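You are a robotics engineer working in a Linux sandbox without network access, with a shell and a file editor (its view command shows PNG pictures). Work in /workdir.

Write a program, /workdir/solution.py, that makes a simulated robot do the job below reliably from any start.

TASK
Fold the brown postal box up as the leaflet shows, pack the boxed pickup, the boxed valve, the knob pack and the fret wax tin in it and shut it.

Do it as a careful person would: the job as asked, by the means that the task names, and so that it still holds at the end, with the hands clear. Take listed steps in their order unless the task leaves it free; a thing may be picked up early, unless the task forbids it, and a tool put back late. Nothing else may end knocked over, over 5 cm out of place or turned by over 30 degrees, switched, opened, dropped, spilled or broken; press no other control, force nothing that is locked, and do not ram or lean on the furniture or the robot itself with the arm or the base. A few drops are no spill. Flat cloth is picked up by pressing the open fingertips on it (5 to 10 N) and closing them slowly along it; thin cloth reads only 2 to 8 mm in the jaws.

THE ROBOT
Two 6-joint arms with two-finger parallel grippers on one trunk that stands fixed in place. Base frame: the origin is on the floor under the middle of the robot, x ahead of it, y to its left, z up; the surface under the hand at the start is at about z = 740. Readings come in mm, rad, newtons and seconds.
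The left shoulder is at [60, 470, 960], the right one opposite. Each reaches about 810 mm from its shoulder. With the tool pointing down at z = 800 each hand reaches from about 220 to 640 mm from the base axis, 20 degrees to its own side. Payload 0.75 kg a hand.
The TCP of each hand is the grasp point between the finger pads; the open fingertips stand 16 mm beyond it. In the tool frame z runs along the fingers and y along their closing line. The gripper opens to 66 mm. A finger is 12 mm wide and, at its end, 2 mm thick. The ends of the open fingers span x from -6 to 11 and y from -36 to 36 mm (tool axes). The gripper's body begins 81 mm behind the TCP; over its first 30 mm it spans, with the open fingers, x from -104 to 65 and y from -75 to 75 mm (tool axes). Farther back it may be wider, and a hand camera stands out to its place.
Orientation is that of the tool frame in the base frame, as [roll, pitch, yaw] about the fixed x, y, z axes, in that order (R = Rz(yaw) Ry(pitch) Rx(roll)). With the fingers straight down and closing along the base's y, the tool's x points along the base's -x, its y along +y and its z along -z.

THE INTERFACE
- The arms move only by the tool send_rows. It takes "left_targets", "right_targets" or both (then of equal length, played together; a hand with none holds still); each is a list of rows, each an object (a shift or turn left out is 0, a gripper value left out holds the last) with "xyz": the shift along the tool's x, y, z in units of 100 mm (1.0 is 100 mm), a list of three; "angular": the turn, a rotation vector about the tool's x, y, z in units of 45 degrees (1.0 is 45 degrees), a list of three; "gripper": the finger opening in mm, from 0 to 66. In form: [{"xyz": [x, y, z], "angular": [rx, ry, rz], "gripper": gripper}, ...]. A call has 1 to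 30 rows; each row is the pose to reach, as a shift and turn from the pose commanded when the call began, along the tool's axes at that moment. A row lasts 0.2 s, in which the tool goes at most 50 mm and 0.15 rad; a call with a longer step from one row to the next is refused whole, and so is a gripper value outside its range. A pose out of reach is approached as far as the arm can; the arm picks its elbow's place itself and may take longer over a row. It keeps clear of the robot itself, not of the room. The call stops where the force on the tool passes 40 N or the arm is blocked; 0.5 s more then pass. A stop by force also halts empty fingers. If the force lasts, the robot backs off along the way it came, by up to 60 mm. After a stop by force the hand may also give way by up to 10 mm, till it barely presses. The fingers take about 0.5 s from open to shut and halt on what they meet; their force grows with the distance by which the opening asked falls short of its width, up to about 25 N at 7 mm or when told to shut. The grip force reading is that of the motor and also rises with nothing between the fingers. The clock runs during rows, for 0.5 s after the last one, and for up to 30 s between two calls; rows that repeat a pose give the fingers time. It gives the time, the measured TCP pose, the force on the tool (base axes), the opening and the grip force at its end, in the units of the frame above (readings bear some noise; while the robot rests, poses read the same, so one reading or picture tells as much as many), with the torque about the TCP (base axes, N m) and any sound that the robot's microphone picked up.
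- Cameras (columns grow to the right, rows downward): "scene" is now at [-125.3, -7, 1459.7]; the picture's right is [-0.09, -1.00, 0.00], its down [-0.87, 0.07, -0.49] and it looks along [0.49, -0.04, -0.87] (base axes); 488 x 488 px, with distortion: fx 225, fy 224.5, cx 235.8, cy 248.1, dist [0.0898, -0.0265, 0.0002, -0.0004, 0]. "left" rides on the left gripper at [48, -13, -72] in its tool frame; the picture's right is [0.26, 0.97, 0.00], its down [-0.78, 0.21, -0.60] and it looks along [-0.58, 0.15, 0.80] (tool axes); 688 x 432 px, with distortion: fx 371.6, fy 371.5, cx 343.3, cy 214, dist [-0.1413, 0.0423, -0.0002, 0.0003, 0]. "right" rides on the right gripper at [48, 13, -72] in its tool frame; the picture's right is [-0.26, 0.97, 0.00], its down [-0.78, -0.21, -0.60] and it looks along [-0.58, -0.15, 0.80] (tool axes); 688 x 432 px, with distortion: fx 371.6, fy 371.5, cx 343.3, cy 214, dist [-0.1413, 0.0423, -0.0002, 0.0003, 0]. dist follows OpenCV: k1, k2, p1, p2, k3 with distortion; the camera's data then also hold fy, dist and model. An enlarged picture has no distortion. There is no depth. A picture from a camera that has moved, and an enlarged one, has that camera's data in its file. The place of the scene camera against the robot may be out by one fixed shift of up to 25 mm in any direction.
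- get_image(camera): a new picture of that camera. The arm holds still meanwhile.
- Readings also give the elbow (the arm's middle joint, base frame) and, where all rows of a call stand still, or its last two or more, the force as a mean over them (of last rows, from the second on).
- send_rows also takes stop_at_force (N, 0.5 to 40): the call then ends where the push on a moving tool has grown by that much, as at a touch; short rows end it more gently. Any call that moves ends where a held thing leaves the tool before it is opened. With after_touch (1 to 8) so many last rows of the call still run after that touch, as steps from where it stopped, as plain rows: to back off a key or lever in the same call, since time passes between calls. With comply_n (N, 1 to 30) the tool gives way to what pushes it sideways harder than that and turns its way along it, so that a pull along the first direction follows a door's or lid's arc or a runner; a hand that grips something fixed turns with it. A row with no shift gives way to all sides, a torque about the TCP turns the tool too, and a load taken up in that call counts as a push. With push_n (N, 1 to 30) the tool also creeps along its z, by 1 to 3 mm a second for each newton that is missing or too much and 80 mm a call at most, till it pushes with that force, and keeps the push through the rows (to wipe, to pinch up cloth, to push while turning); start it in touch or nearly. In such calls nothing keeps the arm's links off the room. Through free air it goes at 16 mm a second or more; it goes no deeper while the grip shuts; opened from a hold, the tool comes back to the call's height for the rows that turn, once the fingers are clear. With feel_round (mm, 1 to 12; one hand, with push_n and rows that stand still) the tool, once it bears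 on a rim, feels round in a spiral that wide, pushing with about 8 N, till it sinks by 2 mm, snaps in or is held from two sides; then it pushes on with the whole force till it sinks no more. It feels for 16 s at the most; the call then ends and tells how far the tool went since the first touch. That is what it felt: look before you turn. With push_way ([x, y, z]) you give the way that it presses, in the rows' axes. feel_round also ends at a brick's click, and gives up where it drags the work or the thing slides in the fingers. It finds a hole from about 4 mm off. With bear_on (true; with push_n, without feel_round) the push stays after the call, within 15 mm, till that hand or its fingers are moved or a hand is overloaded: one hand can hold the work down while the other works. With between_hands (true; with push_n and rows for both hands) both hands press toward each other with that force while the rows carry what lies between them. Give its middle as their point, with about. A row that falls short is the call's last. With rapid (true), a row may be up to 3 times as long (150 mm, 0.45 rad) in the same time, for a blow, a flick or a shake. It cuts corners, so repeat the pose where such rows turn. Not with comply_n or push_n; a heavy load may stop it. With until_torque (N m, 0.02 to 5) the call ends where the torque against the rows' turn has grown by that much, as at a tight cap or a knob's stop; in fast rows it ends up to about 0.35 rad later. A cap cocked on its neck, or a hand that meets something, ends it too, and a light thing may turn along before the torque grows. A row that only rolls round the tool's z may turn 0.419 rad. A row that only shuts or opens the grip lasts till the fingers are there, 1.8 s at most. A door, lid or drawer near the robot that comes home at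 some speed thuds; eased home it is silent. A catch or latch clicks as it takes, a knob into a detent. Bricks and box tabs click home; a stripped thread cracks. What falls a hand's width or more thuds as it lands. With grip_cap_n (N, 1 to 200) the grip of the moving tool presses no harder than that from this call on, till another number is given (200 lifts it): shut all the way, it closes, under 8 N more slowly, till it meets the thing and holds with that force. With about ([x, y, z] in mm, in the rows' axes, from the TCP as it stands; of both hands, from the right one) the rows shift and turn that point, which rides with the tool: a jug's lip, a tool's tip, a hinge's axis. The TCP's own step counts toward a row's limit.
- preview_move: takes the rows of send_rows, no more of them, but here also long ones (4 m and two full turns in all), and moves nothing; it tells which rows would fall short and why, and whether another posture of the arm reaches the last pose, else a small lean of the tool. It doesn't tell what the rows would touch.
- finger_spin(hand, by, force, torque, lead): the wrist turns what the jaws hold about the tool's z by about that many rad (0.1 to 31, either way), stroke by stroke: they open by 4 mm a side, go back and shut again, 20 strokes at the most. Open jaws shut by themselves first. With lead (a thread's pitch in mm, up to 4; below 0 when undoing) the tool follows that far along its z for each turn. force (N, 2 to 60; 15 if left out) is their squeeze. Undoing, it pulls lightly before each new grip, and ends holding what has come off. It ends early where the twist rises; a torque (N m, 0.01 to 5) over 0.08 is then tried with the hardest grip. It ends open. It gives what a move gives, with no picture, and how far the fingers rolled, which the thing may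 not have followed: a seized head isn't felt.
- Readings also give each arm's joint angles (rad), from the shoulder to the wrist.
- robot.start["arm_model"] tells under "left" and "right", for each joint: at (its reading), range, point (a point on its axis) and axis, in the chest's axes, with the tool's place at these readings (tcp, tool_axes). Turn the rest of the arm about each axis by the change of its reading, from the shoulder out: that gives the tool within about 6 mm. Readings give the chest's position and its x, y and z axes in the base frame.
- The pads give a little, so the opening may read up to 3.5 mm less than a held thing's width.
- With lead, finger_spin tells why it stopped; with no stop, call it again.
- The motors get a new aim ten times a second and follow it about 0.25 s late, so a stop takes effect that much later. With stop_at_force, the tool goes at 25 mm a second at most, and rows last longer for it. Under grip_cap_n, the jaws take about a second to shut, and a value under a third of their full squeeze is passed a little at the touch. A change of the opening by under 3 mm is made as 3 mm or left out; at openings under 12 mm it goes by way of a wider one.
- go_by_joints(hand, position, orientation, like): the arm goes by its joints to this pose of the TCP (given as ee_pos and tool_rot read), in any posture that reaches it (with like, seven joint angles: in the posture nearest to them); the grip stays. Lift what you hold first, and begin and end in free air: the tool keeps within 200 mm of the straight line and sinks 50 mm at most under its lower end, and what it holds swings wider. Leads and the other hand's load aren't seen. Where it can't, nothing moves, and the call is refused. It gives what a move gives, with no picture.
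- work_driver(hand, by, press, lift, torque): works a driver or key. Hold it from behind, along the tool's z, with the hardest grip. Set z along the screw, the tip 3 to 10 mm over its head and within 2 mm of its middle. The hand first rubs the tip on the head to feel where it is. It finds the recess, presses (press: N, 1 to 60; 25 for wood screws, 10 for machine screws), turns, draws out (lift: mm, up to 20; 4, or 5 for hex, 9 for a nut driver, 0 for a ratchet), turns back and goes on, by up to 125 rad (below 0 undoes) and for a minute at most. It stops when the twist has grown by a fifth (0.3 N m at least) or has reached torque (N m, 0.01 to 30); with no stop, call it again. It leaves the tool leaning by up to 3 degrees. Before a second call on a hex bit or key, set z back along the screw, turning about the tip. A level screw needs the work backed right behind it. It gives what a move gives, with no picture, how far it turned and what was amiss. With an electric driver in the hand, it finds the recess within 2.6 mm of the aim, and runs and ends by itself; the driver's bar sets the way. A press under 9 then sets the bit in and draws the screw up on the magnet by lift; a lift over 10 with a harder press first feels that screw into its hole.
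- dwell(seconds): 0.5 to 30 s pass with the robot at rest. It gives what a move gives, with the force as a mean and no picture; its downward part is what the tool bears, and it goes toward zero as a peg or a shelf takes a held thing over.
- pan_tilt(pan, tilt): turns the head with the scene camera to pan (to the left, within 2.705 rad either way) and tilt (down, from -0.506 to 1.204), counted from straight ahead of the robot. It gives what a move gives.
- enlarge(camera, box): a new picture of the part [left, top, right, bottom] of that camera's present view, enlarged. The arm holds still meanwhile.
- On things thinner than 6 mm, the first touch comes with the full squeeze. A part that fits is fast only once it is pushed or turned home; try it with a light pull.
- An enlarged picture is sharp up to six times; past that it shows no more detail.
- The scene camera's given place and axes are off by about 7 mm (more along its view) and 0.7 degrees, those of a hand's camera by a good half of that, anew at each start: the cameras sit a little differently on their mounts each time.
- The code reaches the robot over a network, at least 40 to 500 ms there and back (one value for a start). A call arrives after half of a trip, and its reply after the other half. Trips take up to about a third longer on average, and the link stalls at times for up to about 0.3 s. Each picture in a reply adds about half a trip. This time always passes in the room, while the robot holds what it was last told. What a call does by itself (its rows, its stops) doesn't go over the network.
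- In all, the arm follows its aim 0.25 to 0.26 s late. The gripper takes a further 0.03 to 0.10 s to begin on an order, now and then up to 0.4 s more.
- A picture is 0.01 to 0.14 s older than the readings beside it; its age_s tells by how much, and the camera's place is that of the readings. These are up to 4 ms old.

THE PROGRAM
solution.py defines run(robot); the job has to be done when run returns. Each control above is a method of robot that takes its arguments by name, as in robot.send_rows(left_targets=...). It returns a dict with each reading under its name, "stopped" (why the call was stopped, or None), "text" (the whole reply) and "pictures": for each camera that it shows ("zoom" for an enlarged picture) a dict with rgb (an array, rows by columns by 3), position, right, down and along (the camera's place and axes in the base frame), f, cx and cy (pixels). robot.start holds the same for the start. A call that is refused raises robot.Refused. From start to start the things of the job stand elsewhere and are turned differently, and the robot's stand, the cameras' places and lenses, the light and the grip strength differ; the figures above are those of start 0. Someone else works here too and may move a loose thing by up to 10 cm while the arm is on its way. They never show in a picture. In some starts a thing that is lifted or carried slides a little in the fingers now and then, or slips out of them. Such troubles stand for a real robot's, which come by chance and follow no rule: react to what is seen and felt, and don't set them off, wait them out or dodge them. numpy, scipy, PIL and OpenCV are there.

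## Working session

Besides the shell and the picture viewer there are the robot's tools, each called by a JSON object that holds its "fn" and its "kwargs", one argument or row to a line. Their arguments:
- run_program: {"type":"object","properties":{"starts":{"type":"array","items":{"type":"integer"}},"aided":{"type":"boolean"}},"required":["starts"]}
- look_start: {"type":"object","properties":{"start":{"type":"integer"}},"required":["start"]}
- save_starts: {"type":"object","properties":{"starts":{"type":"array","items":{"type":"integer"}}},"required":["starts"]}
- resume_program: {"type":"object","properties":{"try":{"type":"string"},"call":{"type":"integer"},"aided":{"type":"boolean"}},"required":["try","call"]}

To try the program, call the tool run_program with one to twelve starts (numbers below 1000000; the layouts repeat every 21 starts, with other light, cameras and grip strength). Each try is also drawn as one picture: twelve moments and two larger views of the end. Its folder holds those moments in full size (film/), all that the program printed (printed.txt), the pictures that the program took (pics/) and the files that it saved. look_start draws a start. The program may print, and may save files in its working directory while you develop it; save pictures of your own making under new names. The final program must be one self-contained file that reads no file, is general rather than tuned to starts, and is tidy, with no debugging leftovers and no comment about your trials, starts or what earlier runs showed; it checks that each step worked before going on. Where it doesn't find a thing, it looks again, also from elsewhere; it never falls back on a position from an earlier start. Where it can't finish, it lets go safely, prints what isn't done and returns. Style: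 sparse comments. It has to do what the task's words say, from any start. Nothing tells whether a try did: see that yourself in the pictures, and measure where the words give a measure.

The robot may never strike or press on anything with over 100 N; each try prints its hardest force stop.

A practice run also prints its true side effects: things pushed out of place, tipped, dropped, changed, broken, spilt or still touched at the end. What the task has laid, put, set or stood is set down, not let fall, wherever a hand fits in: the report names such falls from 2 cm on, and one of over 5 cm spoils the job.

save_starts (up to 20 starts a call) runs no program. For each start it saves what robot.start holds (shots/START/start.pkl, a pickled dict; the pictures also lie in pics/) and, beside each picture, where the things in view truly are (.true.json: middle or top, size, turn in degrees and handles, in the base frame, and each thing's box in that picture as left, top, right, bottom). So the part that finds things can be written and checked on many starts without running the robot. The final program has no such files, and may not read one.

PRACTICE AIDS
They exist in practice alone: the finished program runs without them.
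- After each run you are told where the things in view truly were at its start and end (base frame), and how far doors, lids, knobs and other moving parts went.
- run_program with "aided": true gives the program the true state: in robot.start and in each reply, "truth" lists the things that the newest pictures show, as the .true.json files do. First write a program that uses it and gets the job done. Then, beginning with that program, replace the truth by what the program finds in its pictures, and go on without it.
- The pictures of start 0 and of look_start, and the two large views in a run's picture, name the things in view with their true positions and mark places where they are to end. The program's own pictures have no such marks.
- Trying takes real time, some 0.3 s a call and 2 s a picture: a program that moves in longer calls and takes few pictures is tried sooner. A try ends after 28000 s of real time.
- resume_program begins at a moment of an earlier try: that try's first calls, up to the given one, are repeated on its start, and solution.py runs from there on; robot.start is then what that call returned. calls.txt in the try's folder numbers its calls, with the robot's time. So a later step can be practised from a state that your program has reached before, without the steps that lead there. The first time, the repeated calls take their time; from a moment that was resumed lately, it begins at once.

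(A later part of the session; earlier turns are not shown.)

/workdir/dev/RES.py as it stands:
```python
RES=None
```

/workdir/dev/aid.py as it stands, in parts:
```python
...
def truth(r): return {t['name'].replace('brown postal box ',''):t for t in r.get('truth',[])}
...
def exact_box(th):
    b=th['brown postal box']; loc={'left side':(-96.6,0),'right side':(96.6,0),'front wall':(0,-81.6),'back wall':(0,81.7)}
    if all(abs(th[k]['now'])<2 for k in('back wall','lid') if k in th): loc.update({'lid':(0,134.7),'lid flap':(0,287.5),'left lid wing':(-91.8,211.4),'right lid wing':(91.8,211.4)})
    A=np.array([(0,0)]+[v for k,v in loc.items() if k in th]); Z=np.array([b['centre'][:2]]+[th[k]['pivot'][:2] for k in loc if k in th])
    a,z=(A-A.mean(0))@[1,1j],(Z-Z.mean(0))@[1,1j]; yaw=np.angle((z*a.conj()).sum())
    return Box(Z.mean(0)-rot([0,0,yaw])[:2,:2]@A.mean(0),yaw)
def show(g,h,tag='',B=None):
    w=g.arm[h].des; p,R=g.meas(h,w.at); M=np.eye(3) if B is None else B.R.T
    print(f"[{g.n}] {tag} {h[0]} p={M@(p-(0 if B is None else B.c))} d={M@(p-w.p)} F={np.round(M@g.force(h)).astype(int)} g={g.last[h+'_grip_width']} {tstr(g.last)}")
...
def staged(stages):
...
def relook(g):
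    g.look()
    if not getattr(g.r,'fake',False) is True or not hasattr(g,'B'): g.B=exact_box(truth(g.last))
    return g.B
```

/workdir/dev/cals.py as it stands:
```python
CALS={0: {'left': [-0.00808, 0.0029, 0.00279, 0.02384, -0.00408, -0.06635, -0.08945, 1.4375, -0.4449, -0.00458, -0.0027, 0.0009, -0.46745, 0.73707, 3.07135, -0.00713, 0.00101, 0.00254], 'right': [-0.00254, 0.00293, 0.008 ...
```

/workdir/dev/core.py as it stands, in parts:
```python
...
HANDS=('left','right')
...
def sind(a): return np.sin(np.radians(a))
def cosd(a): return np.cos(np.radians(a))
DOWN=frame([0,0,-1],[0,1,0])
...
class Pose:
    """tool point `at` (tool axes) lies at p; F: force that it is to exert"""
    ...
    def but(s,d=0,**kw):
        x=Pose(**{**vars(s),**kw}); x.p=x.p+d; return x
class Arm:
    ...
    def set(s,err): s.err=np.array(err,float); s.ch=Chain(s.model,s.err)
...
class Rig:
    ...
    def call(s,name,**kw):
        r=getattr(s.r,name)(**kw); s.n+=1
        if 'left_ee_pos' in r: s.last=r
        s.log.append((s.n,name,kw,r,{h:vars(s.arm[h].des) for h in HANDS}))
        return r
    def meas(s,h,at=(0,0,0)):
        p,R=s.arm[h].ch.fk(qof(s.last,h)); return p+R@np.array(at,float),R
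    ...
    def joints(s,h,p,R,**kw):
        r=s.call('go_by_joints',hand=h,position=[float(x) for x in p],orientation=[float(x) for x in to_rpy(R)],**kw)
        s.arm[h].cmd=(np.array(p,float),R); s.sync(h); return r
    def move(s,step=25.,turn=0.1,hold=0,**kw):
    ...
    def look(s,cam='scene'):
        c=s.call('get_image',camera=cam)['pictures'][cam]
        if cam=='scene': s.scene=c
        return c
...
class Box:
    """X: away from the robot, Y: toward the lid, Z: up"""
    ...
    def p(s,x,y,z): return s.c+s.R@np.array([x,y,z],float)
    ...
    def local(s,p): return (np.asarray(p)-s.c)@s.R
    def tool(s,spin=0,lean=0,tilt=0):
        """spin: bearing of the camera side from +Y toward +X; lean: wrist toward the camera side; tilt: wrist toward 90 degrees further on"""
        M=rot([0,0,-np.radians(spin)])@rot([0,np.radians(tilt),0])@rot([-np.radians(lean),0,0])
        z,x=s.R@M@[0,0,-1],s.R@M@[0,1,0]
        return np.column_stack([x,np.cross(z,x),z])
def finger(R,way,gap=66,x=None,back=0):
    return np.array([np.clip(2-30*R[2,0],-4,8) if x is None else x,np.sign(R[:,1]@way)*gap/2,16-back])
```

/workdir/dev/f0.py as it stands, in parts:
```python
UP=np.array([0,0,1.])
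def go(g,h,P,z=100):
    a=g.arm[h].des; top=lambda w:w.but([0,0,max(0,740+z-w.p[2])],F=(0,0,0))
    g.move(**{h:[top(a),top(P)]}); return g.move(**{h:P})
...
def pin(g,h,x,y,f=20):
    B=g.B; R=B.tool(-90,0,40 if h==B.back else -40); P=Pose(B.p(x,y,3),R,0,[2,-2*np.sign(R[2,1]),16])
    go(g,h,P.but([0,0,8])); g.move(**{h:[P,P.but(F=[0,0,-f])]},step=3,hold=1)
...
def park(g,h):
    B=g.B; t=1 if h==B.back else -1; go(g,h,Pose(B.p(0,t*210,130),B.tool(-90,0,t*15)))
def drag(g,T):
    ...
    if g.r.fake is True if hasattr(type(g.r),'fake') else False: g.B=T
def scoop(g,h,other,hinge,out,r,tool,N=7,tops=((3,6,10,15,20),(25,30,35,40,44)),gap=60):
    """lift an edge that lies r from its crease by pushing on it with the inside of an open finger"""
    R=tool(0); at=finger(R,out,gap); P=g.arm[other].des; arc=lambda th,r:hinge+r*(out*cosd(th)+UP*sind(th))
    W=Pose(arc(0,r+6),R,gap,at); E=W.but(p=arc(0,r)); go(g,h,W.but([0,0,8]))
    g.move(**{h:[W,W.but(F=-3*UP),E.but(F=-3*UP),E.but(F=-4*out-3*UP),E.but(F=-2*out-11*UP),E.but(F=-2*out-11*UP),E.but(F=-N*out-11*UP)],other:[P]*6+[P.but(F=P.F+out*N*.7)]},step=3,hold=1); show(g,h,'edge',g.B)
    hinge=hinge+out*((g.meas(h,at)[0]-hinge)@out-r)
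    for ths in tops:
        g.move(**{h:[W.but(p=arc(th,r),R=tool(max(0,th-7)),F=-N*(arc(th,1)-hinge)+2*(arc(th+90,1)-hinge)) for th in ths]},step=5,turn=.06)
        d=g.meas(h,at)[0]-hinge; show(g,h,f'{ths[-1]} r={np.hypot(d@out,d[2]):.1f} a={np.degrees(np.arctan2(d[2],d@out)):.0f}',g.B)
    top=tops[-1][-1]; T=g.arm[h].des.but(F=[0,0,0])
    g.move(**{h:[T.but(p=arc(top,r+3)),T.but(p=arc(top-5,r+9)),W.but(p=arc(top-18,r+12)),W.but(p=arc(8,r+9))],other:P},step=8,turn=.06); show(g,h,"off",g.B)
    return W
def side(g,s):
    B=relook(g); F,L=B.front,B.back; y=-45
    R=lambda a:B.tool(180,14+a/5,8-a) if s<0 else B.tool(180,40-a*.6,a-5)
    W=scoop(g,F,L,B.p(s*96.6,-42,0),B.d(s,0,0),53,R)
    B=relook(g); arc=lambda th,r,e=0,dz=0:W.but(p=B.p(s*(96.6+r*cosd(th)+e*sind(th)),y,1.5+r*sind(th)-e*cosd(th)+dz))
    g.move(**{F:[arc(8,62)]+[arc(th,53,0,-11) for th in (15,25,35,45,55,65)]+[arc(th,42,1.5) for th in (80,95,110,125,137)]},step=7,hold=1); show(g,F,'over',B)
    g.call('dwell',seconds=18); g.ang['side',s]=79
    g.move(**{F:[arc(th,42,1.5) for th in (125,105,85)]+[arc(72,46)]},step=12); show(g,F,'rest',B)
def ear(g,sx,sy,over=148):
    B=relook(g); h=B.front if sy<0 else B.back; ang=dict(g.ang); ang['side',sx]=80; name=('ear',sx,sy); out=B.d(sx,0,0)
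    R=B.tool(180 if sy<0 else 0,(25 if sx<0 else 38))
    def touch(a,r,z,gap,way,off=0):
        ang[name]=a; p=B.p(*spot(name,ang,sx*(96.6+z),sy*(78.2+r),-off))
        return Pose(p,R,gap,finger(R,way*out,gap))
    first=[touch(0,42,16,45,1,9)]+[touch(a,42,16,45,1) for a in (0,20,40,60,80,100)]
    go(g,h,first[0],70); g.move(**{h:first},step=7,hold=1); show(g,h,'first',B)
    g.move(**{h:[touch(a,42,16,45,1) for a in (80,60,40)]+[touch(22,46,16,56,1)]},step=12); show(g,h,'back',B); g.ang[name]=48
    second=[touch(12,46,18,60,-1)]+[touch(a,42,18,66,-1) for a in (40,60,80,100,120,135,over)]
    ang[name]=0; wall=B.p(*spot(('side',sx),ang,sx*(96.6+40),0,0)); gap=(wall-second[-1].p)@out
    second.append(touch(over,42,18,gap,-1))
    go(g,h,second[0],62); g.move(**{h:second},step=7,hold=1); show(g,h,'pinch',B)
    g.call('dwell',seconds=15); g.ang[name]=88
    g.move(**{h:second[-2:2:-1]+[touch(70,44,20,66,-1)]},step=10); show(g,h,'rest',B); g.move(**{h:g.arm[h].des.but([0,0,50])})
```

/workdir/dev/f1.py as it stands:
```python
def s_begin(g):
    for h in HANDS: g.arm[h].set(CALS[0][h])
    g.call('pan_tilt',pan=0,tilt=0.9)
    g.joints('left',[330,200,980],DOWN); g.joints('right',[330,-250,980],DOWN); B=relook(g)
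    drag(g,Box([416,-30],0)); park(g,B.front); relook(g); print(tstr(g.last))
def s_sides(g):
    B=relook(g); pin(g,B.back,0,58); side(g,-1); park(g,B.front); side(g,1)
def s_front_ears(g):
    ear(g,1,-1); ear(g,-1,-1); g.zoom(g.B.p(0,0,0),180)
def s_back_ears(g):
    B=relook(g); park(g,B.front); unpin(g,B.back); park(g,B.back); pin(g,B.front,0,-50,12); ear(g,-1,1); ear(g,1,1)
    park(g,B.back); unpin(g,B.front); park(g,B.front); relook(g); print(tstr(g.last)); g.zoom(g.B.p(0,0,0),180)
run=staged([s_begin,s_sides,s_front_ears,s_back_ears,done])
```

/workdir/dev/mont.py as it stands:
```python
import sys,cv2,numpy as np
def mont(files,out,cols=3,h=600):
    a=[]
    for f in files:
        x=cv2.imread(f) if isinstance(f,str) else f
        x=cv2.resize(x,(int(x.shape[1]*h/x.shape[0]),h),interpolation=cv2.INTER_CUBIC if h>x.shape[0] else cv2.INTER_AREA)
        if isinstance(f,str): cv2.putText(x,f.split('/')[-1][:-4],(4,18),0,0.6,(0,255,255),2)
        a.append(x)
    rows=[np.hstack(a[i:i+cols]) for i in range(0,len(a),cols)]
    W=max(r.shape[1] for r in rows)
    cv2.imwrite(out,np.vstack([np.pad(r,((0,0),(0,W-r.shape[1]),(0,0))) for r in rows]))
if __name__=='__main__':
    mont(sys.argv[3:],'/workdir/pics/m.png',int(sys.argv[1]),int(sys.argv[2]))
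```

```bash
cd /workdir/dev; sed -i 's/touch(0,42,16,45,1,9)/touch(0,42,16,48,1,18)/; s/touch(a,42,16,45,1)/touch(a,42,16,48,1)/g' f0.py; ./b.sh core.py geo.py aid.py cals.py RES.py f0.py f1.py; python3 fake.py 0 2>&1 | tail -n +13 | cut -c1-80 | paste - - -
```

```text
== stage 2 s_front_ears call 40	  #44 ear r.fing-ear1-1:-1	  #48 ear r.fing-ear1-1:-1 r.fing-side1:-1
  #50 ear r.fing-ear1-1:-1	  #55 ear r.fing-ear-1-1:-1	  #59 ear r.fing-ear-1-1:-1 r.fing-side-1:-1
  #61 ear r.fing-ear-1-1:-1	== stage 3 s_back_ears call 63	  #76 ear l.fing-ear-11:-1
  #80 ear l.fing-ear-11:-1 l.fing-side-1:-1	  #82 ear l.fing-ear-11:-1	  #87 ear l.fing-ear11:-1
  #91 ear l.fing-ear11:-1 l.fing-side1:-1	  #93 ear l.fing-ear11:-1	box=436,-85,741,2,0 
== stage 4 done call 101		
```

{"fn": "run_program", "kwargs": {
  "starts": [0],
  "aided": true
}}

```text
start 0: the program ran to its end; ended at 322 s after 101 calls; force stops 0; side effects: none; picture: runs/019_start0/film.png
truly, at the start (base frame, mm): brown postal box middle [436.0, -85.0, 741.0], turned 2.0 degrees; boxed pickup middle [492.0, -532.0, 752.0], turned 61.0 degrees; brown postal box inside top [436.0, -83.0, 743.0], turned 2.0 degrees; boxed valve middle [292.0, -380.0, 753.0], turned 47.0 degrees; knob pack middle [282.0, 264.0, 751.0], turned 91.0 degrees; fret wax tin middle [428.0, 317.0, 750.0], turned -113.0 degrees; brown postal box left lid wing middle [316.0, 125.0, 741.0], turned to 0.0 degrees (shut 90.0, open 0.0); brown postal box left back ear middle [309.0, 18.0, 741.0], turned to 0.0 degrees (shut 90.0, open 0.0); brown postal box lid middle [428.0, 126.0, 741.0], turned to 0.0 degrees (shut 90.0, open 0.0); brown postal box back wall middle [432.0, 23.0, 741.0], turned to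 -0.0 degrees (shut 90.0, open 0.0); brown postal box inner wall middle [443.0, -252.0, 741.0], turned to -0.0 degrees (shut 90.0, open 0.0); brown postal box wall top middle [442.0, -223.0, 741.0], turned to -0.0 degrees (shut 90.0, open 0.0); brown postal box lid flap middle [424.0, 225.0, 741.0], turned to 0.0 degrees (shut 90.0, open 0.0); brown postal box left side middle [313.0, -90.0, 741.0], turned to 0.0 degrees (shut 90.0, open 0.0); brown postal box front wall middle [440.0, -193.0, 741.0], turned to -0.0 degrees (shut 90.0, open 0.0); brown postal box right lid wing middle [540.0, 134.0, 741.0], turned to 0.0 degrees (shut 90.0, open 0.0)
truly, at the end (base frame, mm): brown postal box middle [422.0, -38.0, 742.0], turned 0.0 degrees; boxed pickup middle [492.0, -532.0, 752.0], turned 61.0 degrees; brown postal box inside top [422.0, -37.0, 743.0], turned 0.0 degrees; boxed valve middle [292.0, -380.0, 753.0], turned 47.0 degrees; knob pack middle [282.0, 264.0, 751.0], turned 91.0 degrees; fret wax tin middle [428.0, 318.0, 750.0], turned -113.0 degrees; brown postal box lid middle [423.0, 173.0, 741.0], turned to 0.0 degrees (shut 90.0, open 0.0); brown postal box inner wall middle [420.0, -206.0, 742.0], turned to -0.0 degrees (shut 90.0, open 0.0); brown postal box wall top middle [421.0, -176.0, 742.0], turned to -0.0 degrees (shut 90.0, open 0.0); brown postal box lid flap middle [424.0, 271.0, 742.0], turned to 0.0 degrees (shut 90.0, open 0.0); brown postal box front wall middle [421.0, -147.0, 742.0], turned to 0.0 degrees (shut 90.0, open 0.0); brown postal box back wall middle [422.0, 70.0, 742.0], turned to -0.0 degrees (shut 90.0, open 0.0); brown postal box left lid wing middle [311.0, 177.0, 742.0], turned to 0.1 degrees (shut 90.0, open 0.0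); brown postal box right lid wing middle [536.0, 176.0, 742.0], turned to 0.1 degrees (shut 90.0, open 0.0); brown postal box left back ear middle [299.0, 70.0, 742.0], turned to 0.1 degrees (shut 90.0, open 0.0); brown postal box left front ear middle [298.0, -145.0, 742.0], turned to 0.0 degrees (shut 90.0, open 0.0)
truly, parts that move: brown postal box left lid wing turns from 90 (shut) to 0 (open) degrees: 0 at the start, 0 to 0.1 on the way, 0.1 at the end; brown postal box left back ear turns from 90 (shut) to 0 (open) degrees: 0 at the start, 0 to 0.1 on the way, 0.1 at the end; brown postal box lid turns from 90 (shut) to 0 (open) degrees: 0 at the start, -0.3 to 0 on the way, 0 at the end; brown postal box back wall turns from 90 (shut) to 0 (open) degrees: -0 at the start, -0 to 0.3 on the way, -0 at the end; brown postal box inner wall turns from 90 (shut) to 0 (open) degrees: -0 at the start, -0 to -0 on the way, -0 at the end; brown postal box wall top turns from 90 (shut) to 0 (open) degrees: -0 at the start, -0 to -0 on the way, -0 at the end; brown postal box lid flap turns from 90 (shut) to 0 (open) degrees: 0 at the start, 0 to 0.1 on the way, 0 at the end; brown postal box left side turns from 90 (shut) to 0 (open) degrees: 0 at the start, 0 to 0.1 on the way, 0.1 at the end
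0.1 box=422,-39,741,1,0 
[25] over r p=[-67.  -44.6  30. ] d=[-0.1  0.4 -1.2] F=[-4 -4  3] g=60.1 box=422,-39,741,1,0 
[27] rest r p=[-111.5  -45.5   43.2] d=[-0.7 -0.5 -2. ] F=[ 6  6 -5] g=60.1 box=422,-39,741,1,0 
[33] edge r p=[147.8 -43.9   1.3] d=[-1.8 -1.9  1.3] F=[22  5  2] g=62.4 box=422,-39,741,1,0 
[34] 20 r=51.0 a=15 r p=[143.9 -47.7  13.5] d=[-0.6 -5.7 -4.6] F=[19  5 -6] g=62.0 box=420,-40,741,0,0 Rs=13
[35] 44 r=45.8 a=50 r p=[123.9 -37.7  35.2] d=[-8.9  4.3 -1.6] F=[4 3 2] g=59.7 box=420,-40,741,-1,0 
[36] off r p=[155.7 -42.5   6.6] d=[-0.4 -0.5 -2. ] F=[-8 -5  3] g=60.1 box=420,-40,741,-1,0 
[38] over r p=[ 66.4 -44.7  29.5] d=[-0.5  0.3 -1.7] F=[ 8  4 -5] g=60.1 box=420,-40,741,-1,0 Rs=1
[40] rest r p=[109.2 -45.8  42.5] d=[-1.6 -0.8 -2.8] F=[-7 -4  4] g=60.1 box=420,-40,741,-1,0 Rs=1
== stage 2 s_front_ears call 40
[44] first r p=[ 58.7 -71.9  23.4] d=[ 0.4  0.4 -1. ] F=[-6 -4  2] g=48.0 box=420,-40,741,-1,0 Rs=1
[45] back r p=[  83.8 -121.3   18.7] d=[ 0.1  0.1 -1.3] F=[-7 -2  3] g=55.8 box=420,-40,741,-1,0 Rs=1
[48] pinch r p=[ 75.7 -44.4  19.6] d=[-0.9 -1.1 -3.6] F=[10  6 -5] g=28.9 box=420,-40,741,-1,0 Rs=1
[50] rest r p=[ 57.7 -96.5  25.5] d=[-2.1 -1.9 -2.7] F=[ 2  2 -4] g=65.9 box=420,-39,741,-1,0 Rs=1
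[55] first r p=[-59.2 -72.6  23.1] d=[-0.8 -0.3 -1.3] F=[-5 -4  2] g=47.6 box=420,-39,741,-1,0 Rs=1
[56] back r p=[ -83.7 -121.8   19. ] d=[-0.  -0.4 -1. ] F=[ 6  5 -4] g=55.8 box=420,-39,741,-1,0 Rs=1
[59] pinch r p=[-76.9 -42.9  23. ] d=[-0.3  0.5 -0.3] F=[-4 -6  2] g=28.5 box=420,-39,741,-1,0 Rs=1
[61] rest r p=[-60.  -93.7  28.4] d=[-0.1  0.9  0.2] F=[ 4  4 -5] g=65.9 box=420,-39,741,-1,0 Rs=1
== stage 3 s_back_ears call 63
[76] first l p=[-58.7  72.7  23. ] d=[-0.3  0.3 -1.4] F=[-6  6  3] g=48.0 box=421,-39,741,0,0 Rs=1
[77] back l p=[-84.5 122.5  18.6] d=[-0.8  1.1 -1.3] F=[ 5 -7 -5] g=56.2 box=421,-38,741,0,0 Rs=1
[80] pinch l p=[-77.   43.6  22. ] d=[-0.4  0.2 -1.2] F=[-5  7  2] g=28.1 box=421,-38,741,0,0 Rs=1
[82] rest l p=[-59.8  94.4  26.5] d=[ 0.1 -0.2 -1.7] F=[ 5 -6 -5] g=65.9 box=422,-38,741,0,0 Rs=1
[87] first l p=[58.2 72.5 22.9] d=[-0.2  0.2 -1.6] F=[-7  6  3] g=46.8 box=422,-38,741,0,0 Rs=1
[88] back l p=[ 82.6 121.4  17.9] d=[-1.1  0.  -2.1] F=[0 0 3] g=55.8 box=422,-38,741,0,0 Rs=1
[91] pinch l p=[75.1 45.  18.4] d=[-1.5  1.7 -4.8] F=[13 -9 -4] g=28.1 box=422,-38,741,0,0 Rs=1
[93] rest l p=[58.6 94.8 24.6] d=[-1.3  0.2 -3.6] F=[12 -8 -4] g=65.9 box=422,-38,741,0,0 Rs=1
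box=422,-38,742,0,0 
== stage 4 done call 101
```

```bash
cd /workdir; cut -c1-150 runs/019_start0/printed.txt | sed -n 4,8p; ls runs/019_start0/pics | head -30 | paste - - - - - -; which python3; python3 -c "import mujoco" 2>&1 | tail -1
```

```text
[20] edge r p=[-151.9  -42.8    0.6] d=[-2.3 -0.8  0.6] F=[-15  -7  19] g=62.0 box=422,-39,741,1,0 
[21] 20 r=40.1 a=26 r p=[-134.9  -43.2   17.8] d=[13.9 -1.2 -0.3] F=[-3 -4  1] g=60.1 box=422,-39,741,1,0 
[22] 44 r=42.1 a=52 r p=[-124.7  -44.7   33.3] d=[12.4 -2.7 -3.5] F=[-6 -4  2] g=60.1 box=422,-39,741,1,0 
[23] off r p=[-160.5  -42.1    8.5] d=[-0.2 -0.1 -0.1] F=[1 0 3] g=60.1 box=422,-39,741,1,0 
[25] over r p=[-67.  -44.6  30. ] d=[-0.1  0.4 -1.2] F=[-4 -4  3] g=60.1 box=422,-39,741,1,0 
000_left.json	000_left.png	000_right.json	000_right.png	000_scene.json	000_scene.png
004_scene.json	004_scene.png	014_scene.json	014_scene.png	015_scene.json	015_scene.png
020_scene.json	020_scene.png	030_scene.json	030_scene.png	039_scene.json	039_scene.png
049_scene.json	049_scene.png	055_scene.json	055_scene.png	069_scene.json	069_scene.png
083_zoom.json	083_zoom.png	084_scene.json	084_scene.png	094_scene.json	094_scene.png
/bin/python3
```

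```bash
cd /workdir/dev; cat > g2.py <<'E'
def trial(g,s,N,down,tool,y=-42,gap=60,ths=(10,15,18,20,22,24,26)):
    g.look(); B=g.B=g.B if hasattr(type(g.r),"fake") else exact_box(truth(g.last)); h,other=B.front,B.back; R=tool(0); out=B.d(s,0,0); hinge=B.p(s*96.6,y,0); r=53
    at=finger(R,out,gap); P=g.arm[other].des; arc=lambda th,r:hinge+r*(out*cosd(th)+UP*sind(th)); W=Pose(arc(0,r+5),R,gap,at); E=W.but(p=arc(0,r))
    if np.linalg.norm(g.arm[h].des.p-W.p)>40: go(g,h,W.but([0,0,8]))
    g.move(**{h:[W.but([0,0,8]),W,W.but(F=-down*UP),E.but(F=-down*UP),E.but(F=-N*out-down*UP)],other:[P]*4+[P.but(F=P.F+out*N*.7)]},step=3,hold=1)
    def st():
        e=B.local(g.meas(h,at)[0]); t=truth(g.last); a=t.get('left side' if s<0 else 'right side',{'now':-9})['now']; x=abs(e[0])-96.6; z=e[2]-1.45
        return f"{a:.1f}/g{g.last[h+'_grip_width']-gap:.1f}/r{x*cosd(a)+z*sind(a):.1f}/h{1.45+z*cosd(a)-x*sind(a):.1f}"
    txt=[st()]; hinge=hinge+out*((g.meas(h,at)[0]-hinge)@out-r)
    for i,th in enumerate(ths):
        g.move(**{h:[W.but(p=arc(t,r),R=tool(max(0,t-7)),F=-N*(arc(t,1)-hinge)+2*(arc(t+90,1)-hinge)) for t in ([3,6,th] if i==0 else [th])]},step=5,turn=.06); txt.append(st())
        if float(txt[-1].split('/')[0])>16.5 or (i>0 and float(txt[-1].split('/')[0])<4): break
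    g.move(**{h:[W.but(p=arc(18,r+4)),W.but(p=arc(10,r+8))],other:P},step=8)
    print(f's={s} N={N} dn={down}',' '.join(txt),'->',st().split('/')[0])
def s_begin(g):
    for h in HANDS: g.arm[h].set(CALS[0][h])
    g.call('pan_tilt',pan=0,tilt=0.9)
    g.joints('left',[330,200,980],DOWN); g.joints('right',[330,-250,980],DOWN); B=relook(g); drag(g,Box([412,-45],0)); park(g,B.front); B=relook(g); pin(g,B.back,0,58)
    far=lambda a:g.B.tool(180,40-a*.6,a-5); near=lambda a:g.B.tool(180,14+a/5,8-a)
    for N,d in ((7,4),(7,7),(10,6),(4,6),(2,4),(7,4)): trial(g,1,N,d,far)
    for N,d in ((7,4),(12,4),(4,4),(2,3)): trial(g,-1,N,d,near)
run=staged([s_begin,done])
E
./b.sh core.py geo.py aid.py cals.py RES.py f0.py g2.py; python3 fake.py 0 2>&1 | grep -v "^s=" | cut -d' ' -f4- | sort | uniq -c
```

```text
      1 done call 69
      1 s_begin call 0
      4 trial r.rail-PLATE:14
      4 trial r.rail-PLATE:15
      1 trial r.rail-PLATE:16
      4 trial r.rail-PLATE:20
```

{"fn": "run_program", "kwargs": {
  "starts": [0],
  "aided": true
}}

```text
start 0: the program ran to its end; ended at 146 s after 92 calls; force stops 0; side effects: spares box is still touched; picture: runs/020_start0/film.png
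truly, at the start (base frame, mm): brown postal box middle [436.0, -85.0, 741.0], turned 2.0 degrees; boxed pickup middle [492.0, -532.0, 752.0], turned 61.0 degrees; brown postal box inside top [436.0, -83.0, 743.0], turned 2.0 degrees; boxed valve middle [292.0, -380.0, 753.0], turned 47.0 degrees; knob pack middle [282.0, 264.0, 751.0], turned 91.0 degrees; fret wax tin middle [428.0, 317.0, 750.0], turned -113.0 degrees; brown postal box left lid wing middle [316.0, 125.0, 741.0], turned to 0.0 degrees (shut 90.0, open 0.0); brown postal box left back ear middle [309.0, 18.0, 741.0], turned to 0.0 degrees (shut 90.0, open 0.0); brown postal box lid middle [428.0, 126.0, 741.0], turned to 0.0 degrees (shut 90.0, open 0.0); brown postal box back wall middle [432.0, 23.0, 741.0], turned to -0.0 degrees (shut 90.0, open 0.0); brown postal box inner wall middle [443.0, -252.0, 741.0], turned to -0.0 degrees (shut 90.0, open 0.0); brown postal box wall top middle [442.0, -223.0, 741.0], turned to -0.0 degrees (shut 90.0, open 0.0); brown postal box lid flap middle [424.0, 225.0, 741.0], turned to 0.0 degrees (shut 90.0, open 0.0); brown postal box left side middle [313.0, -90.0, 741.0], turned to 0.0 degrees (shut 90.0, open 0.0); brown postal box front wall middle [440.0, -193.0, 741.0], turned to -0.0 degrees (shut 90.0, open 0.0); brown postal box right lid wing middle [540.0, 134.0, 741.0], turned to 0.0 degrees (shut 90.0, open 0.0)
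truly, at the end (base frame, mm): brown postal box middle [416.0, -50.0, 741.0], turned -2.0 degrees; brown postal box inside top [416.0, -48.0, 743.0], turned -2.0 degrees; boxed valve middle [292.0, -380.0, 753.0], turned 47.0 degrees; knob pack middle [282.0, 264.0, 751.0], turned 91.0 degrees; fret wax tin middle [428.0, 317.0, 750.0], turned -113.0 degrees; brown postal box back wall middle [420.0, 58.0, 742.0], turned to 0.3 degrees (shut 90.0, open 0.0); brown postal box left side middle [293.0, -45.0, 743.0], turned to 3.5 degrees (shut 90.0, open 0.0); brown postal box left front ear middle [288.0, -152.0, 743.0], turned to -0.0 degrees (shut 90.0, open 0.0); brown postal box right back ear middle [543.0, 52.0, 744.0], turned to 0.1 degrees (shut 90.0, open 0.0); brown postal box left back ear middle [298.0, 63.0, 743.0], turned to 0.1 degrees (shut 90.0, open 0.0); brown postal box right side middle [539.0, -55.0, 744.0], turned to 5.2 degrees (shut 90.0, open 0.0); brown postal box lid middle [425.0, 161.0, 742.0], turned to -0.3 degrees (shut 90.0, open 0.0); brown postal box front wall middle [411.0, -158.0, 742.0], turned to 0.2 degrees (shut 90.0, open 0.0); brown postal box wall top middle [410.0, -188.0, 742.0], turned to -0.0 degrees (shut 90.0, open 0.0); brown postal box right lid wing middle [537.0, 160.0, 742.0], turned to 0.1 degrees (shut 90.0, open 0.0); brown postal box left lid wing middle [313.0, 169.0, 742.0], turned to 0.1 degrees (shut 90.0, open 0.0)
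truly, parts that move: brown postal box left lid wing turns from 90 (shut) to 0 (open) degrees: 0 at the start, 0 to 0.1 on the way, 0.1 at the end; brown postal box left back ear turns from 90 (shut) to 0 (open) degrees: 0 at the start, 0 to 0.1 on the way, 0.1 at the end; brown postal box lid turns from 90 (shut) to 0 (open) degrees: 0 at the start, -0.3 to 0 on the way, -0.3 at the end; brown postal box back wall turns from 90 (shut) to 0 (open) degrees: -0 at the start, -0 to 0.3 on the way, 0.3 at the end; brown postal box inner wall turns from 90 (shut) to 0 (open) degrees: -0 at the start, -0 to -0 on the way, -0 at the end; brown postal box wall top turns from 90 (shut) to 0 (open) degrees: -0 at the start, -0 to -0 on the way, -0 at the end; brown postal box lid flap turns from 90 (shut) to 0 (open) degrees: 0 at the start, 0 to 0.1 on the way, 0.1 at the end; brown postal box left side turns from 90 (shut) to 0 (open) degrees: 0 at the start, 0 to 16.7 on the way, 3.5 at the end
== stage 0 s_begin call 0
s=1 N=7 dn=4 0.1/g2.0/r51.1/h0.7 6.4/g2.0/r49.2/h1.1 9.5/g2.0/r48.8/h1.7 12.1/g2.0/r48.5/h2.7 12.2/g2.0/r48.2/h2.6 13.8/g2.0/r47.5/h2.4 15.3/g1.6/r47.7/h3.1 17.7/g1.6/r47.3/h3.5 -> 1.8
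s=1 N=7 dn=7 1.8/g1.6/r52.4/h-0.5 9.5/g1.6/r50.8/h-0.2 12.1/g2.0/r50.1/h1.8 13.0/g2.0/r50.2/h2.0 14.9/g2.0/r49.9/h2.3 15.6/g2.0/r49.4/h2.9 16.5/g2.0/r49.6/h3.1 18.5/g2.0/r49.1/h3.0 -> 3.2
s=1 N=10 dn=6 3.2/g2.4/r51.2/h-2.0 11.8/g2.4/r49.3/h-1.4 14.9/g2.4/r48.7/h-0.2 16.4/g2.4/r48.4/h-0.6 17.4/g2.4/r47.7/h-0.1 -> 5.5
s=1 N=4 dn=6 5.5/g0.8/r51.6/h-4.3 12.7/g1.2/r50.6/h-3.9 16.7/g1.2/r50.4/h-3.7 -> 5.0
s=1 N=2 dn=4 5.0/g0.1/r53.2/h-3.6 10.9/g0.5/r51.3/h-2.6 14.4/g0.8/r51.7/h-2.4 15.7/g0.8/r51.1/h-2.9 16.8/g0.8/r52.3/h-1.4 -> 4.2
s=1 N=7 dn=4 4.2/g2.0/r50.7/h-2.9 13.3/g2.0/r50.8/h-2.1 16.1/g2.0/r50.0/h-1.9 17.6/g2.0/r49.3/h-1.5 -> 5.2
s=-1 N=7 dn=4 0.1/g1.2/r52.1/h1.3 4.9/g1.6/r50.2/h1.3 10.6/g1.6/r50.6/h1.4 12.8/g1.6/r50.2/h1.7 14.2/g1.6/r49.7/h1.6 15.9/g1.6/r49.4/h1.7 3.3/g0.1/r46.7/h15.2 -> 0.8
s=-1 N=12 dn=4 0.8/g2.4/r50.7/h0.1 5.2/g2.8/r48.0/h0.8 10.9/g2.8/r47.3/h0.8 12.5/g2.8/r46.6/h1.4 13.1/g2.8/r46.3/h1.3 15.6/g2.8/r46.2/h1.9 16.7/g2.8/r45.4/h2.4 -> 2.4
s=-1 N=4 dn=4 2.4/g1.2/r54.7/h-1.6 7.8/g0.5/r50.9/h1.3 3.5/g0.1/r44.5/h13.1 -> 3.5
s=-1 N=2 dn=3 3.5/g0.5/r55.2/h-2.9 3.5/g0.1/r50.1/h8.1 3.5/g0.1/r48.7/h12.9 -> 3.5
== stage 1 done call 92
```

```bash
cd /workdir/dev
python3 - <<'E'
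s=open('f0.py').read()
a=s.index('def scoop'); b=s.index('def side')
s=s[:a]+'''def scoop(g,h,other,hinge,out,r,tool,N=9,top=44,gap=60):
    """lift an edge that lies r from its crease by pushing on it with the inside of an open finger"""
    R=tool(0); at=finger(R,out,gap); P=g.arm[other].des; arc=lambda th,r:hinge+r*(out*cosd(th)+UP*sind(th))
    go(g,h,Pose(arc(0,r+6)+8*UP,R,gap,at))
    for attempt in range(5):
        W=Pose(arc(0,r+6),R,gap,at); E=W.but(p=arc(0,r))
        g.move(**{h:[W,W.but(F=-4*UP),E.but(F=-4*UP),E.but(F=-N*out-4*UP)],other:[P]*3+[P.but(F=P.F+out*N*.8)]},step=3,hold=1); show(g,h,'edge',g.B)
        hinge=hinge+out*((g.meas(h,at)[0]-hinge)@out-r)
        g.move(**{h:[W.but(p=arc(th,r),R=tool(max(0,th-7)),F=-N*(arc(th,1)-hinge)+2*(arc(th+90,1)-hinge)) for th in (3,6,10,*np.linspace(15,top,7))]},step=5,turn=.06)
        d=g.meas(h,at)[0]-hinge; show(g,h,f'r={np.hypot(d@out,d[2]):.1f} a={np.degrees(np.arctan2(d[2],d@out)):.0f}',g.B)
        held=g.last[h+'_grip_width']>gap+.6 or hasattr(type(g.r),'fake'); T=g.arm[h].des.but(F=[0,0,0])
        g.move(**{h:[T.but(p=arc(top,r+3)),T.but(p=arc(top-5,r+9)),W.but(p=arc(top-18,r+12)),W.but(p=arc(8,r+9))],other:P},step=8,turn=.06)
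        if held: return W
    raise RuntimeError('scoop')
'''+s[b:]
open('f0.py','w').write(s)
E
sed -i 's/Box(\[416,-30\],0)/Box([414,-28],0)/' f1.py; ./b.sh core.py geo.py aid.py cals.py RES.py f0.py f1.py; python3 fake.py 0 2>&1 | cut -c1-80 | paste - - - | head -6
```

```text
== stage 0 s_begin call 0	box=436,-85,741,2,0 	== stage 1 s_sides call 12
  #19 scoop r.rail-PLATE:17	  #20 scoop r.rail-PLATE:16	  #21 scoop r.rail-PLATE:22
  #22 scoop r.rail-PLATE:15	  #24 side r.rail-PLATE:19	  #26 side r.fing-side-1:1
  #33 scoop HANDS l.rail-r.d405:22	  #34 scoop HANDS l.rail-r.d405:22	  #38 side r.fing-side1:-1
== stage 2 s_front_ears call 38	  #42 ear r.fing-ear1-1:-1	  #46 ear r.fing-ear1-1:-1 r.fing-side1:-1
  #48 ear r.fing-ear1-1:-1	  #53 ear r.fing-ear-1-1:-1	  #57 ear r.fing-ear-1-1:-1 r.fing-side-1:-1
```

{"fn": "run_program", "kwargs": {
  "starts": [0],
  "aided": true
}}

```text
start 0: the program ran to its end; ended at 343 s after 105 calls; force stops 0; side effects: none; picture: runs/021_start0/film.png
truly, at the start (base frame, mm): brown postal box middle [436.0, -85.0, 741.0], turned 2.0 degrees; boxed pickup middle [492.0, -532.0, 752.0], turned 61.0 degrees; brown postal box inside top [436.0, -83.0, 743.0], turned 2.0 degrees; boxed valve middle [292.0, -380.0, 753.0], turned 47.0 degrees; knob pack middle [282.0, 264.0, 751.0], turned 91.0 degrees; fret wax tin middle [428.0, 317.0, 750.0], turned -113.0 degrees; brown postal box left lid wing middle [316.0, 125.0, 741.0], turned to 0.0 degrees (shut 90.0, open 0.0); brown postal box left back ear middle [309.0, 18.0, 741.0], turned to 0.0 degrees (shut 90.0, open 0.0); brown postal box lid middle [428.0, 126.0, 741.0], turned to 0.0 degrees (shut 90.0, open 0.0); brown postal box back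 wall middle [432.0, 23.0, 741.0], turned to -0.0 degrees (shut 90.0, open 0.0); brown postal box inner wall middle [443.0, -252.0, 741.0], turned to -0.0 degrees (shut 90.0, open 0.0); brown postal box wall top middle [442.0, -223.0, 741.0], turned to -0.0 degrees (shut 90.0, open 0.0); brown postal box lid flap middle [424.0, 225.0, 741.0], turned to 0.0 degrees (shut 90.0, open 0.0); brown postal box left side middle [313.0, -90.0, 741.0], turned to 0.0 degrees (shut 90.0, open 0.0); brown postal box front wall middle [440.0, -193.0, 741.0], turned to -0.0 degrees (shut 90.0, open 0.0); brown postal box right lid wing middle [540.0, 134.0, 741.0], turned to 0.0 degrees (shut 90.0, open 0.0)
truly, at the end (base frame, mm): brown postal box middle [419.0, -37.0, 741.0], turned -3.0 degrees; boxed pickup middle [492.0, -532.0, 752.0], turned 61.0 degrees; brown postal box inside top [419.0, -36.0, 743.0], turned -3.0 degrees; boxed valve middle [292.0, -380.0, 753.0], turned 47.0 degrees; knob pack middle [281.0, 265.0, 751.0], turned 92.0 degrees; fret wax tin middle [428.0, 320.0, 750.0], turned -114.0 degrees; brown postal box lid middle [428.0, 174.0, 742.0], turned to -0.0 degrees (shut 90.0, open 0.0); brown postal box inner wall middle [411.0, -205.0, 742.0], turned to -0.0 degrees (shut 90.0, open 0.0); brown postal box wall top middle [413.0, -175.0, 742.0], turned to -0.0 degrees (shut 90.0, open 0.0); brown postal box lid flap middle [433.0, 272.0, 742.0], turned to 0.1 degrees (shut 90.0, open 0.0); brown postal box back wall middle [424.0, 71.0, 742.0], turned to 0.0 degrees (shut 90.0, open 0.0); brown postal box front wall middle [414.0, -146.0, 742.0], turned to 0.0 degrees (shut 90.0, open 0.0); brown postal box left lid wing middle [316.0, 182.0, 742.0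], turned to 0.1 degrees (shut 90.0, open 0.0); brown postal box right lid wing middle [541.0, 172.0, 742.0], turned to 0.1 degrees (shut 90.0, open 0.0); brown postal box left back ear middle [346.0, 45.0, 776.0], turned to 89.0 degrees (shut 90.0, open 0.0); brown postal box right back ear middle [500.0, 38.0, 776.0], turned to 88.4 degrees (shut 90.0, open 0.0)
truly, parts that move: brown postal box left lid wing turns from 90 (shut) to 0 (open) degrees: 0 at the start, 0 to 0.1 on the way, 0.1 at the end; brown postal box left back ear turns from 90 (shut) to 0 (open) degrees: 0 at the start, -0.7 to 154.1 on the way, 89 at the end; brown postal box lid turns from 90 (shut) to 0 (open) degrees: 0 at the start, -0.4 to 0 on the way, -0 at the end; brown postal box back wall turns from 90 (shut) to 0 (open) degrees: -0 at the start, -0 to 0.3 on the way, 0 at the end; brown postal box inner wall turns from 90 (shut) to 0 (open) degrees: -0 at the start, -0 to -0 on the way, -0 at the end; brown postal box wall top turns from 90 (shut) to 0 (open) degrees: -0 at the start, -0 to -0 on the way, -0 at the end; brown postal box lid flap turns from 90 (shut) to 0 (open) degrees: 0 at the start, 0 to 0.1 on the way, 0.1 at the end; brown postal box left side turns from 90 (shut) to 0 (open) degrees: 0 at the start, 0 to 134.3 on the way, 72.7 at the end
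s=80 Rs=13 Lbe=-1
[39] r=52.9 a=46 r p=[123.9 -45.1  37.8] d=[-1.2 -3.1  1. ] F=[12  4  1] g=61.6 box=420,-38,741,-2,0 Ls=80 Rs=56 Lbe=-1
[42] over r p=[ 73.7 -48.8  33.7] d=[ 6.8 -3.8  2.5] F=[11  4 -3] g=60.8 box=419,-38,741,-2,0 Ls=80 Rs=127 Lbe=-1
[44] rest r p=[110.6 -47.   43.3] d=[-0.2 -2.  -2. ] F=[-8 -4  2] g=60.1 box=418,-38,741,-3,0 Ls=80 Rs=76 Lbe=-1
== stage 2 s_front_ears call 44
[48] first r p=[ 58.7 -73.3  23.2] d=[ 0.3 -0.9 -1.3] F=[-6 -5  4] g=48.0 box=418,-38,741,-3,0 Ls=80 Rs=73 Lfe=-1 Rfe=107 Lbe=-1
[49] back r p=[  83.5 -121.1   19.2] d=[-0.2  0.3 -0.7] F=[-7 -3  2] g=56.2 box=418,-38,741,-3,0 Ls=80 Rs=73 Rfe=54 Lbe=-1
[52] pinch r p=[ 78.4 -45.7  21.6] d=[ 1.8 -2.4 -1.7] F=[ 9  4 -4] g=28.5 box=418,-38,741,-3,0 Ls=80 Rs=79 Rfe=151 Lbe=-1
[54] rest r p=[ 59.1 -95.8  25.1] d=[-0.8 -1.2 -3.1] F=[ 8  4 -6] g=65.9 box=418,-37,741,-3,0 Ls=80 Rs=71 Rfe=87 Lbe=-1
[59] first r p=[-57.4 -73.6  23.8] d=[ 1.  -1.3 -0.6] F=[-5 -5  1] g=47.6 box=418,-37,741,-3,0 Ls=78 Rs=71 Lfe=110 Rfe=87 Lbe=-1
[60] back r p=[ -82.4 -122.4   19.4] d=[ 1.3 -1.  -0.6] F=[ 4  4 -5] g=55.4 box=418,-37,741,-3,0 Ls=78 Rs=71 Lfe=56 Rfe=87 Lbe=-1
[63] pinch r p=[-76.8 -43.8  22.4] d=[-0.2 -0.4 -0.8] F=[-5 -5  2] g=26.1 box=418,-37,741,-3,0 Ls=80 Rs=71 Lfe=155 Lbe=-1
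[65] rest r p=[-60.2 -94.7  27.2] d=[-0.4 -0.1 -1. ] F=[ 4  5 -4] g=65.5 box=418,-37,741,-3,0 Ls=73 Rs=71 Lfe=88 Lbe=-1
== stage 3 s_back_ears call 67
[80] first l p=[-57.2  74.3  21.2] d=[ 1.2  2.  -3.2] F=[-6  7  2] g=48.0 box=419,-38,741,-3,0 Ls=78 Rs=71 Lfe=88 Rfe=87 Lbe=111
[81] back l p=[-84.2 122.8  18. ] d=[-0.5  1.4 -1.9] F=[ 6 -5 -4] g=56.2 box=419,-38,741,-3,0 Ls=78 Lfe=88 Rfe=87 Lbe=56
[84] pinch l p=[-78.   43.8  20.7] d=[-1.4  0.5 -2.5] F=[-6  6  3] g=28.5 box=419,-37,741,-3,0 Ls=78 Rs=71 Lfe=88 Rfe=87 Lbe=154
[86] rest l p=[-58.9  94.9  26.9] d=[ 0.9  0.2 -1.3] F=[ 5 -7 -4] g=65.5 box=419,-37,741,-2,0 Ls=73 Rs=71 Lfe=88 Rfe=87 Lbe=89
[91] first l p=[59.  73.6 22.1] d=[ 0.6  1.3 -2.4] F=[-8  7  3] g=48.0 box=419,-37,741,-2,0 Ls=73 Rs=73 Lfe=88 Rfe=87 Lbe=89 Rbe=109
[92] back l p=[ 84.5 121.4  18.3] d=[ 0.8  0.  -1.6] F=[-4  2  2] g=56.2 box=419,-37,741,-2,0 Rs=73 Lfe=88 Rfe=87 Rbe=55
[95] pinch l p=[76.5 44.4 17.8] d=[-0.1  1.1 -5.5] F=[15 -9 -4] g=28.5 box=419,-37,741,-2,0 Ls=73 Rs=79 Lfe=88 Rfe=87 Lbe=89 Rbe=152
[97] rest l p=[58.6 95.7 23.9] d=[-1.3  1.1 -4.3] F=[11 -7 -5] g=65.9 box=419,-37,741,-2,0 Ls=73 Rs=71 Lfe=88 Rfe=87 Rbe=89
box=419,-37,741,-3,0 Lbe=89 Rbe=88
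== stage 4 done call 105
```

```bash
cd /workdir; cut -c1-150 runs/021_start0/printed.txt | sed -n 4,18p; ls runs/021_start0/pics/*zoom.png; python3 dev/mont.py 2 560 $(ls runs/021_start0/pics/*zoom.png)
```

```text
[20] edge r p=[-147.8  -42.3    0.5] d=[ 1.8 -0.3  0.5] F=[-14  -6  11] g=62.0 box=421,-38,741,1,0 
[21] r=52.2 a=40 r p=[-135.   -42.8   33.2] d=[-2.1 -0.8 -3.6] F=[-20 -10  10] g=61.6 box=422,-37,741,2,0 Ls=38
[24] over r p=[-68.8 -41.8  32.1] d=[-1.9  3.2  0.9] F=[-7 -4  5] g=60.1 box=424,-36,741,2,0 Ls=130
[26] rest r p=[-111.3  -45.3   43.7] d=[-0.5 -0.3 -1.6] F=[ 6  6 -3] g=60.1 box=424,-36,741,2,0 Ls=80 Lfe=-1 Lbe=-1
[32] edge r p=[148.4 -44.    1.7] d=[-1.2 -2.   1.7] F=[25  5 -2] g=62.8 box=424,-36,741,2,0 Ls=80 Lbe=-1
[33] r=45.3 a=49 r p=[124.9 -41.6  34.4] d=[-8.6  0.4 -2.4] F=[4 0 5] g=59.3 box=422,-37,741,0,0 Ls=80 Rs=3 Lbe=-1
[35] edge r p=[144.7 -43.    1.1] d=[-3.6 -1.   1.1] F=[20  3 -2] g=62.0 box=422,-37,741,0,0 Ls=80 Rs=3 Lbe=-1
[36] r=48.8 a=46 r p=[125.6 -44.4  35.2] d=[-4.2 -2.4 -1.7] F=[8 1 4] g=58.9 box=419,-38,741,-2,0 Ls=80 Rs=13 Lbe=-1
[38] edge r p=[140.  -42.7   1.9] d=[-4.7 -0.7  1.9] F=[16  2  0] g=61.2 box=420,-38,741,-2,0 Ls=80 Rs=13 Lbe=-1
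[39] r=52.9 a=46 r p=[123.9 -45.1  37.8] d=[-1.2 -3.1  1. ] F=[12  4  1] g=61.6 box=420,-38,741,-2,0 Ls=80 Rs=56 Lbe=-1
[42] over r p=[ 73.7 -48.8  33.7] d=[ 6.8 -3.8  2.5] F=[11  4 -3] g=60.8 box=419,-38,741,-2,0 Ls=80 Rs=127 Lbe=-1
[44] rest r p=[110.6 -47.   43.3] d=[-0.2 -2.  -2. ] F=[-8 -4  2] g=60.1 box=418,-38,741,-3,0 Ls=80 Rs=76 Lbe=-1
== stage 2 s_front_ears call 44
[48] first r p=[ 58.7 -73.3  23.2] d=[ 0.3 -0.9 -1.3] F=[-6 -5  4] g=48.0 box=418,-38,741,-3,0 Ls=80 Rs=73 Lfe=-1 Rfe=107 Lbe=-1
[49] back r p=[  83.5 -121.1   19.2] d=[-0.2  0.3 -0.7] F=[-7 -3  2] g=56.2 box=418,-38,741,-3,0 Ls=80 Rs=73 Rfe=54 Lbe=-1
runs/021_start0/pics/087_zoom.png
runs/021_start0/pics/130_zoom.png
```

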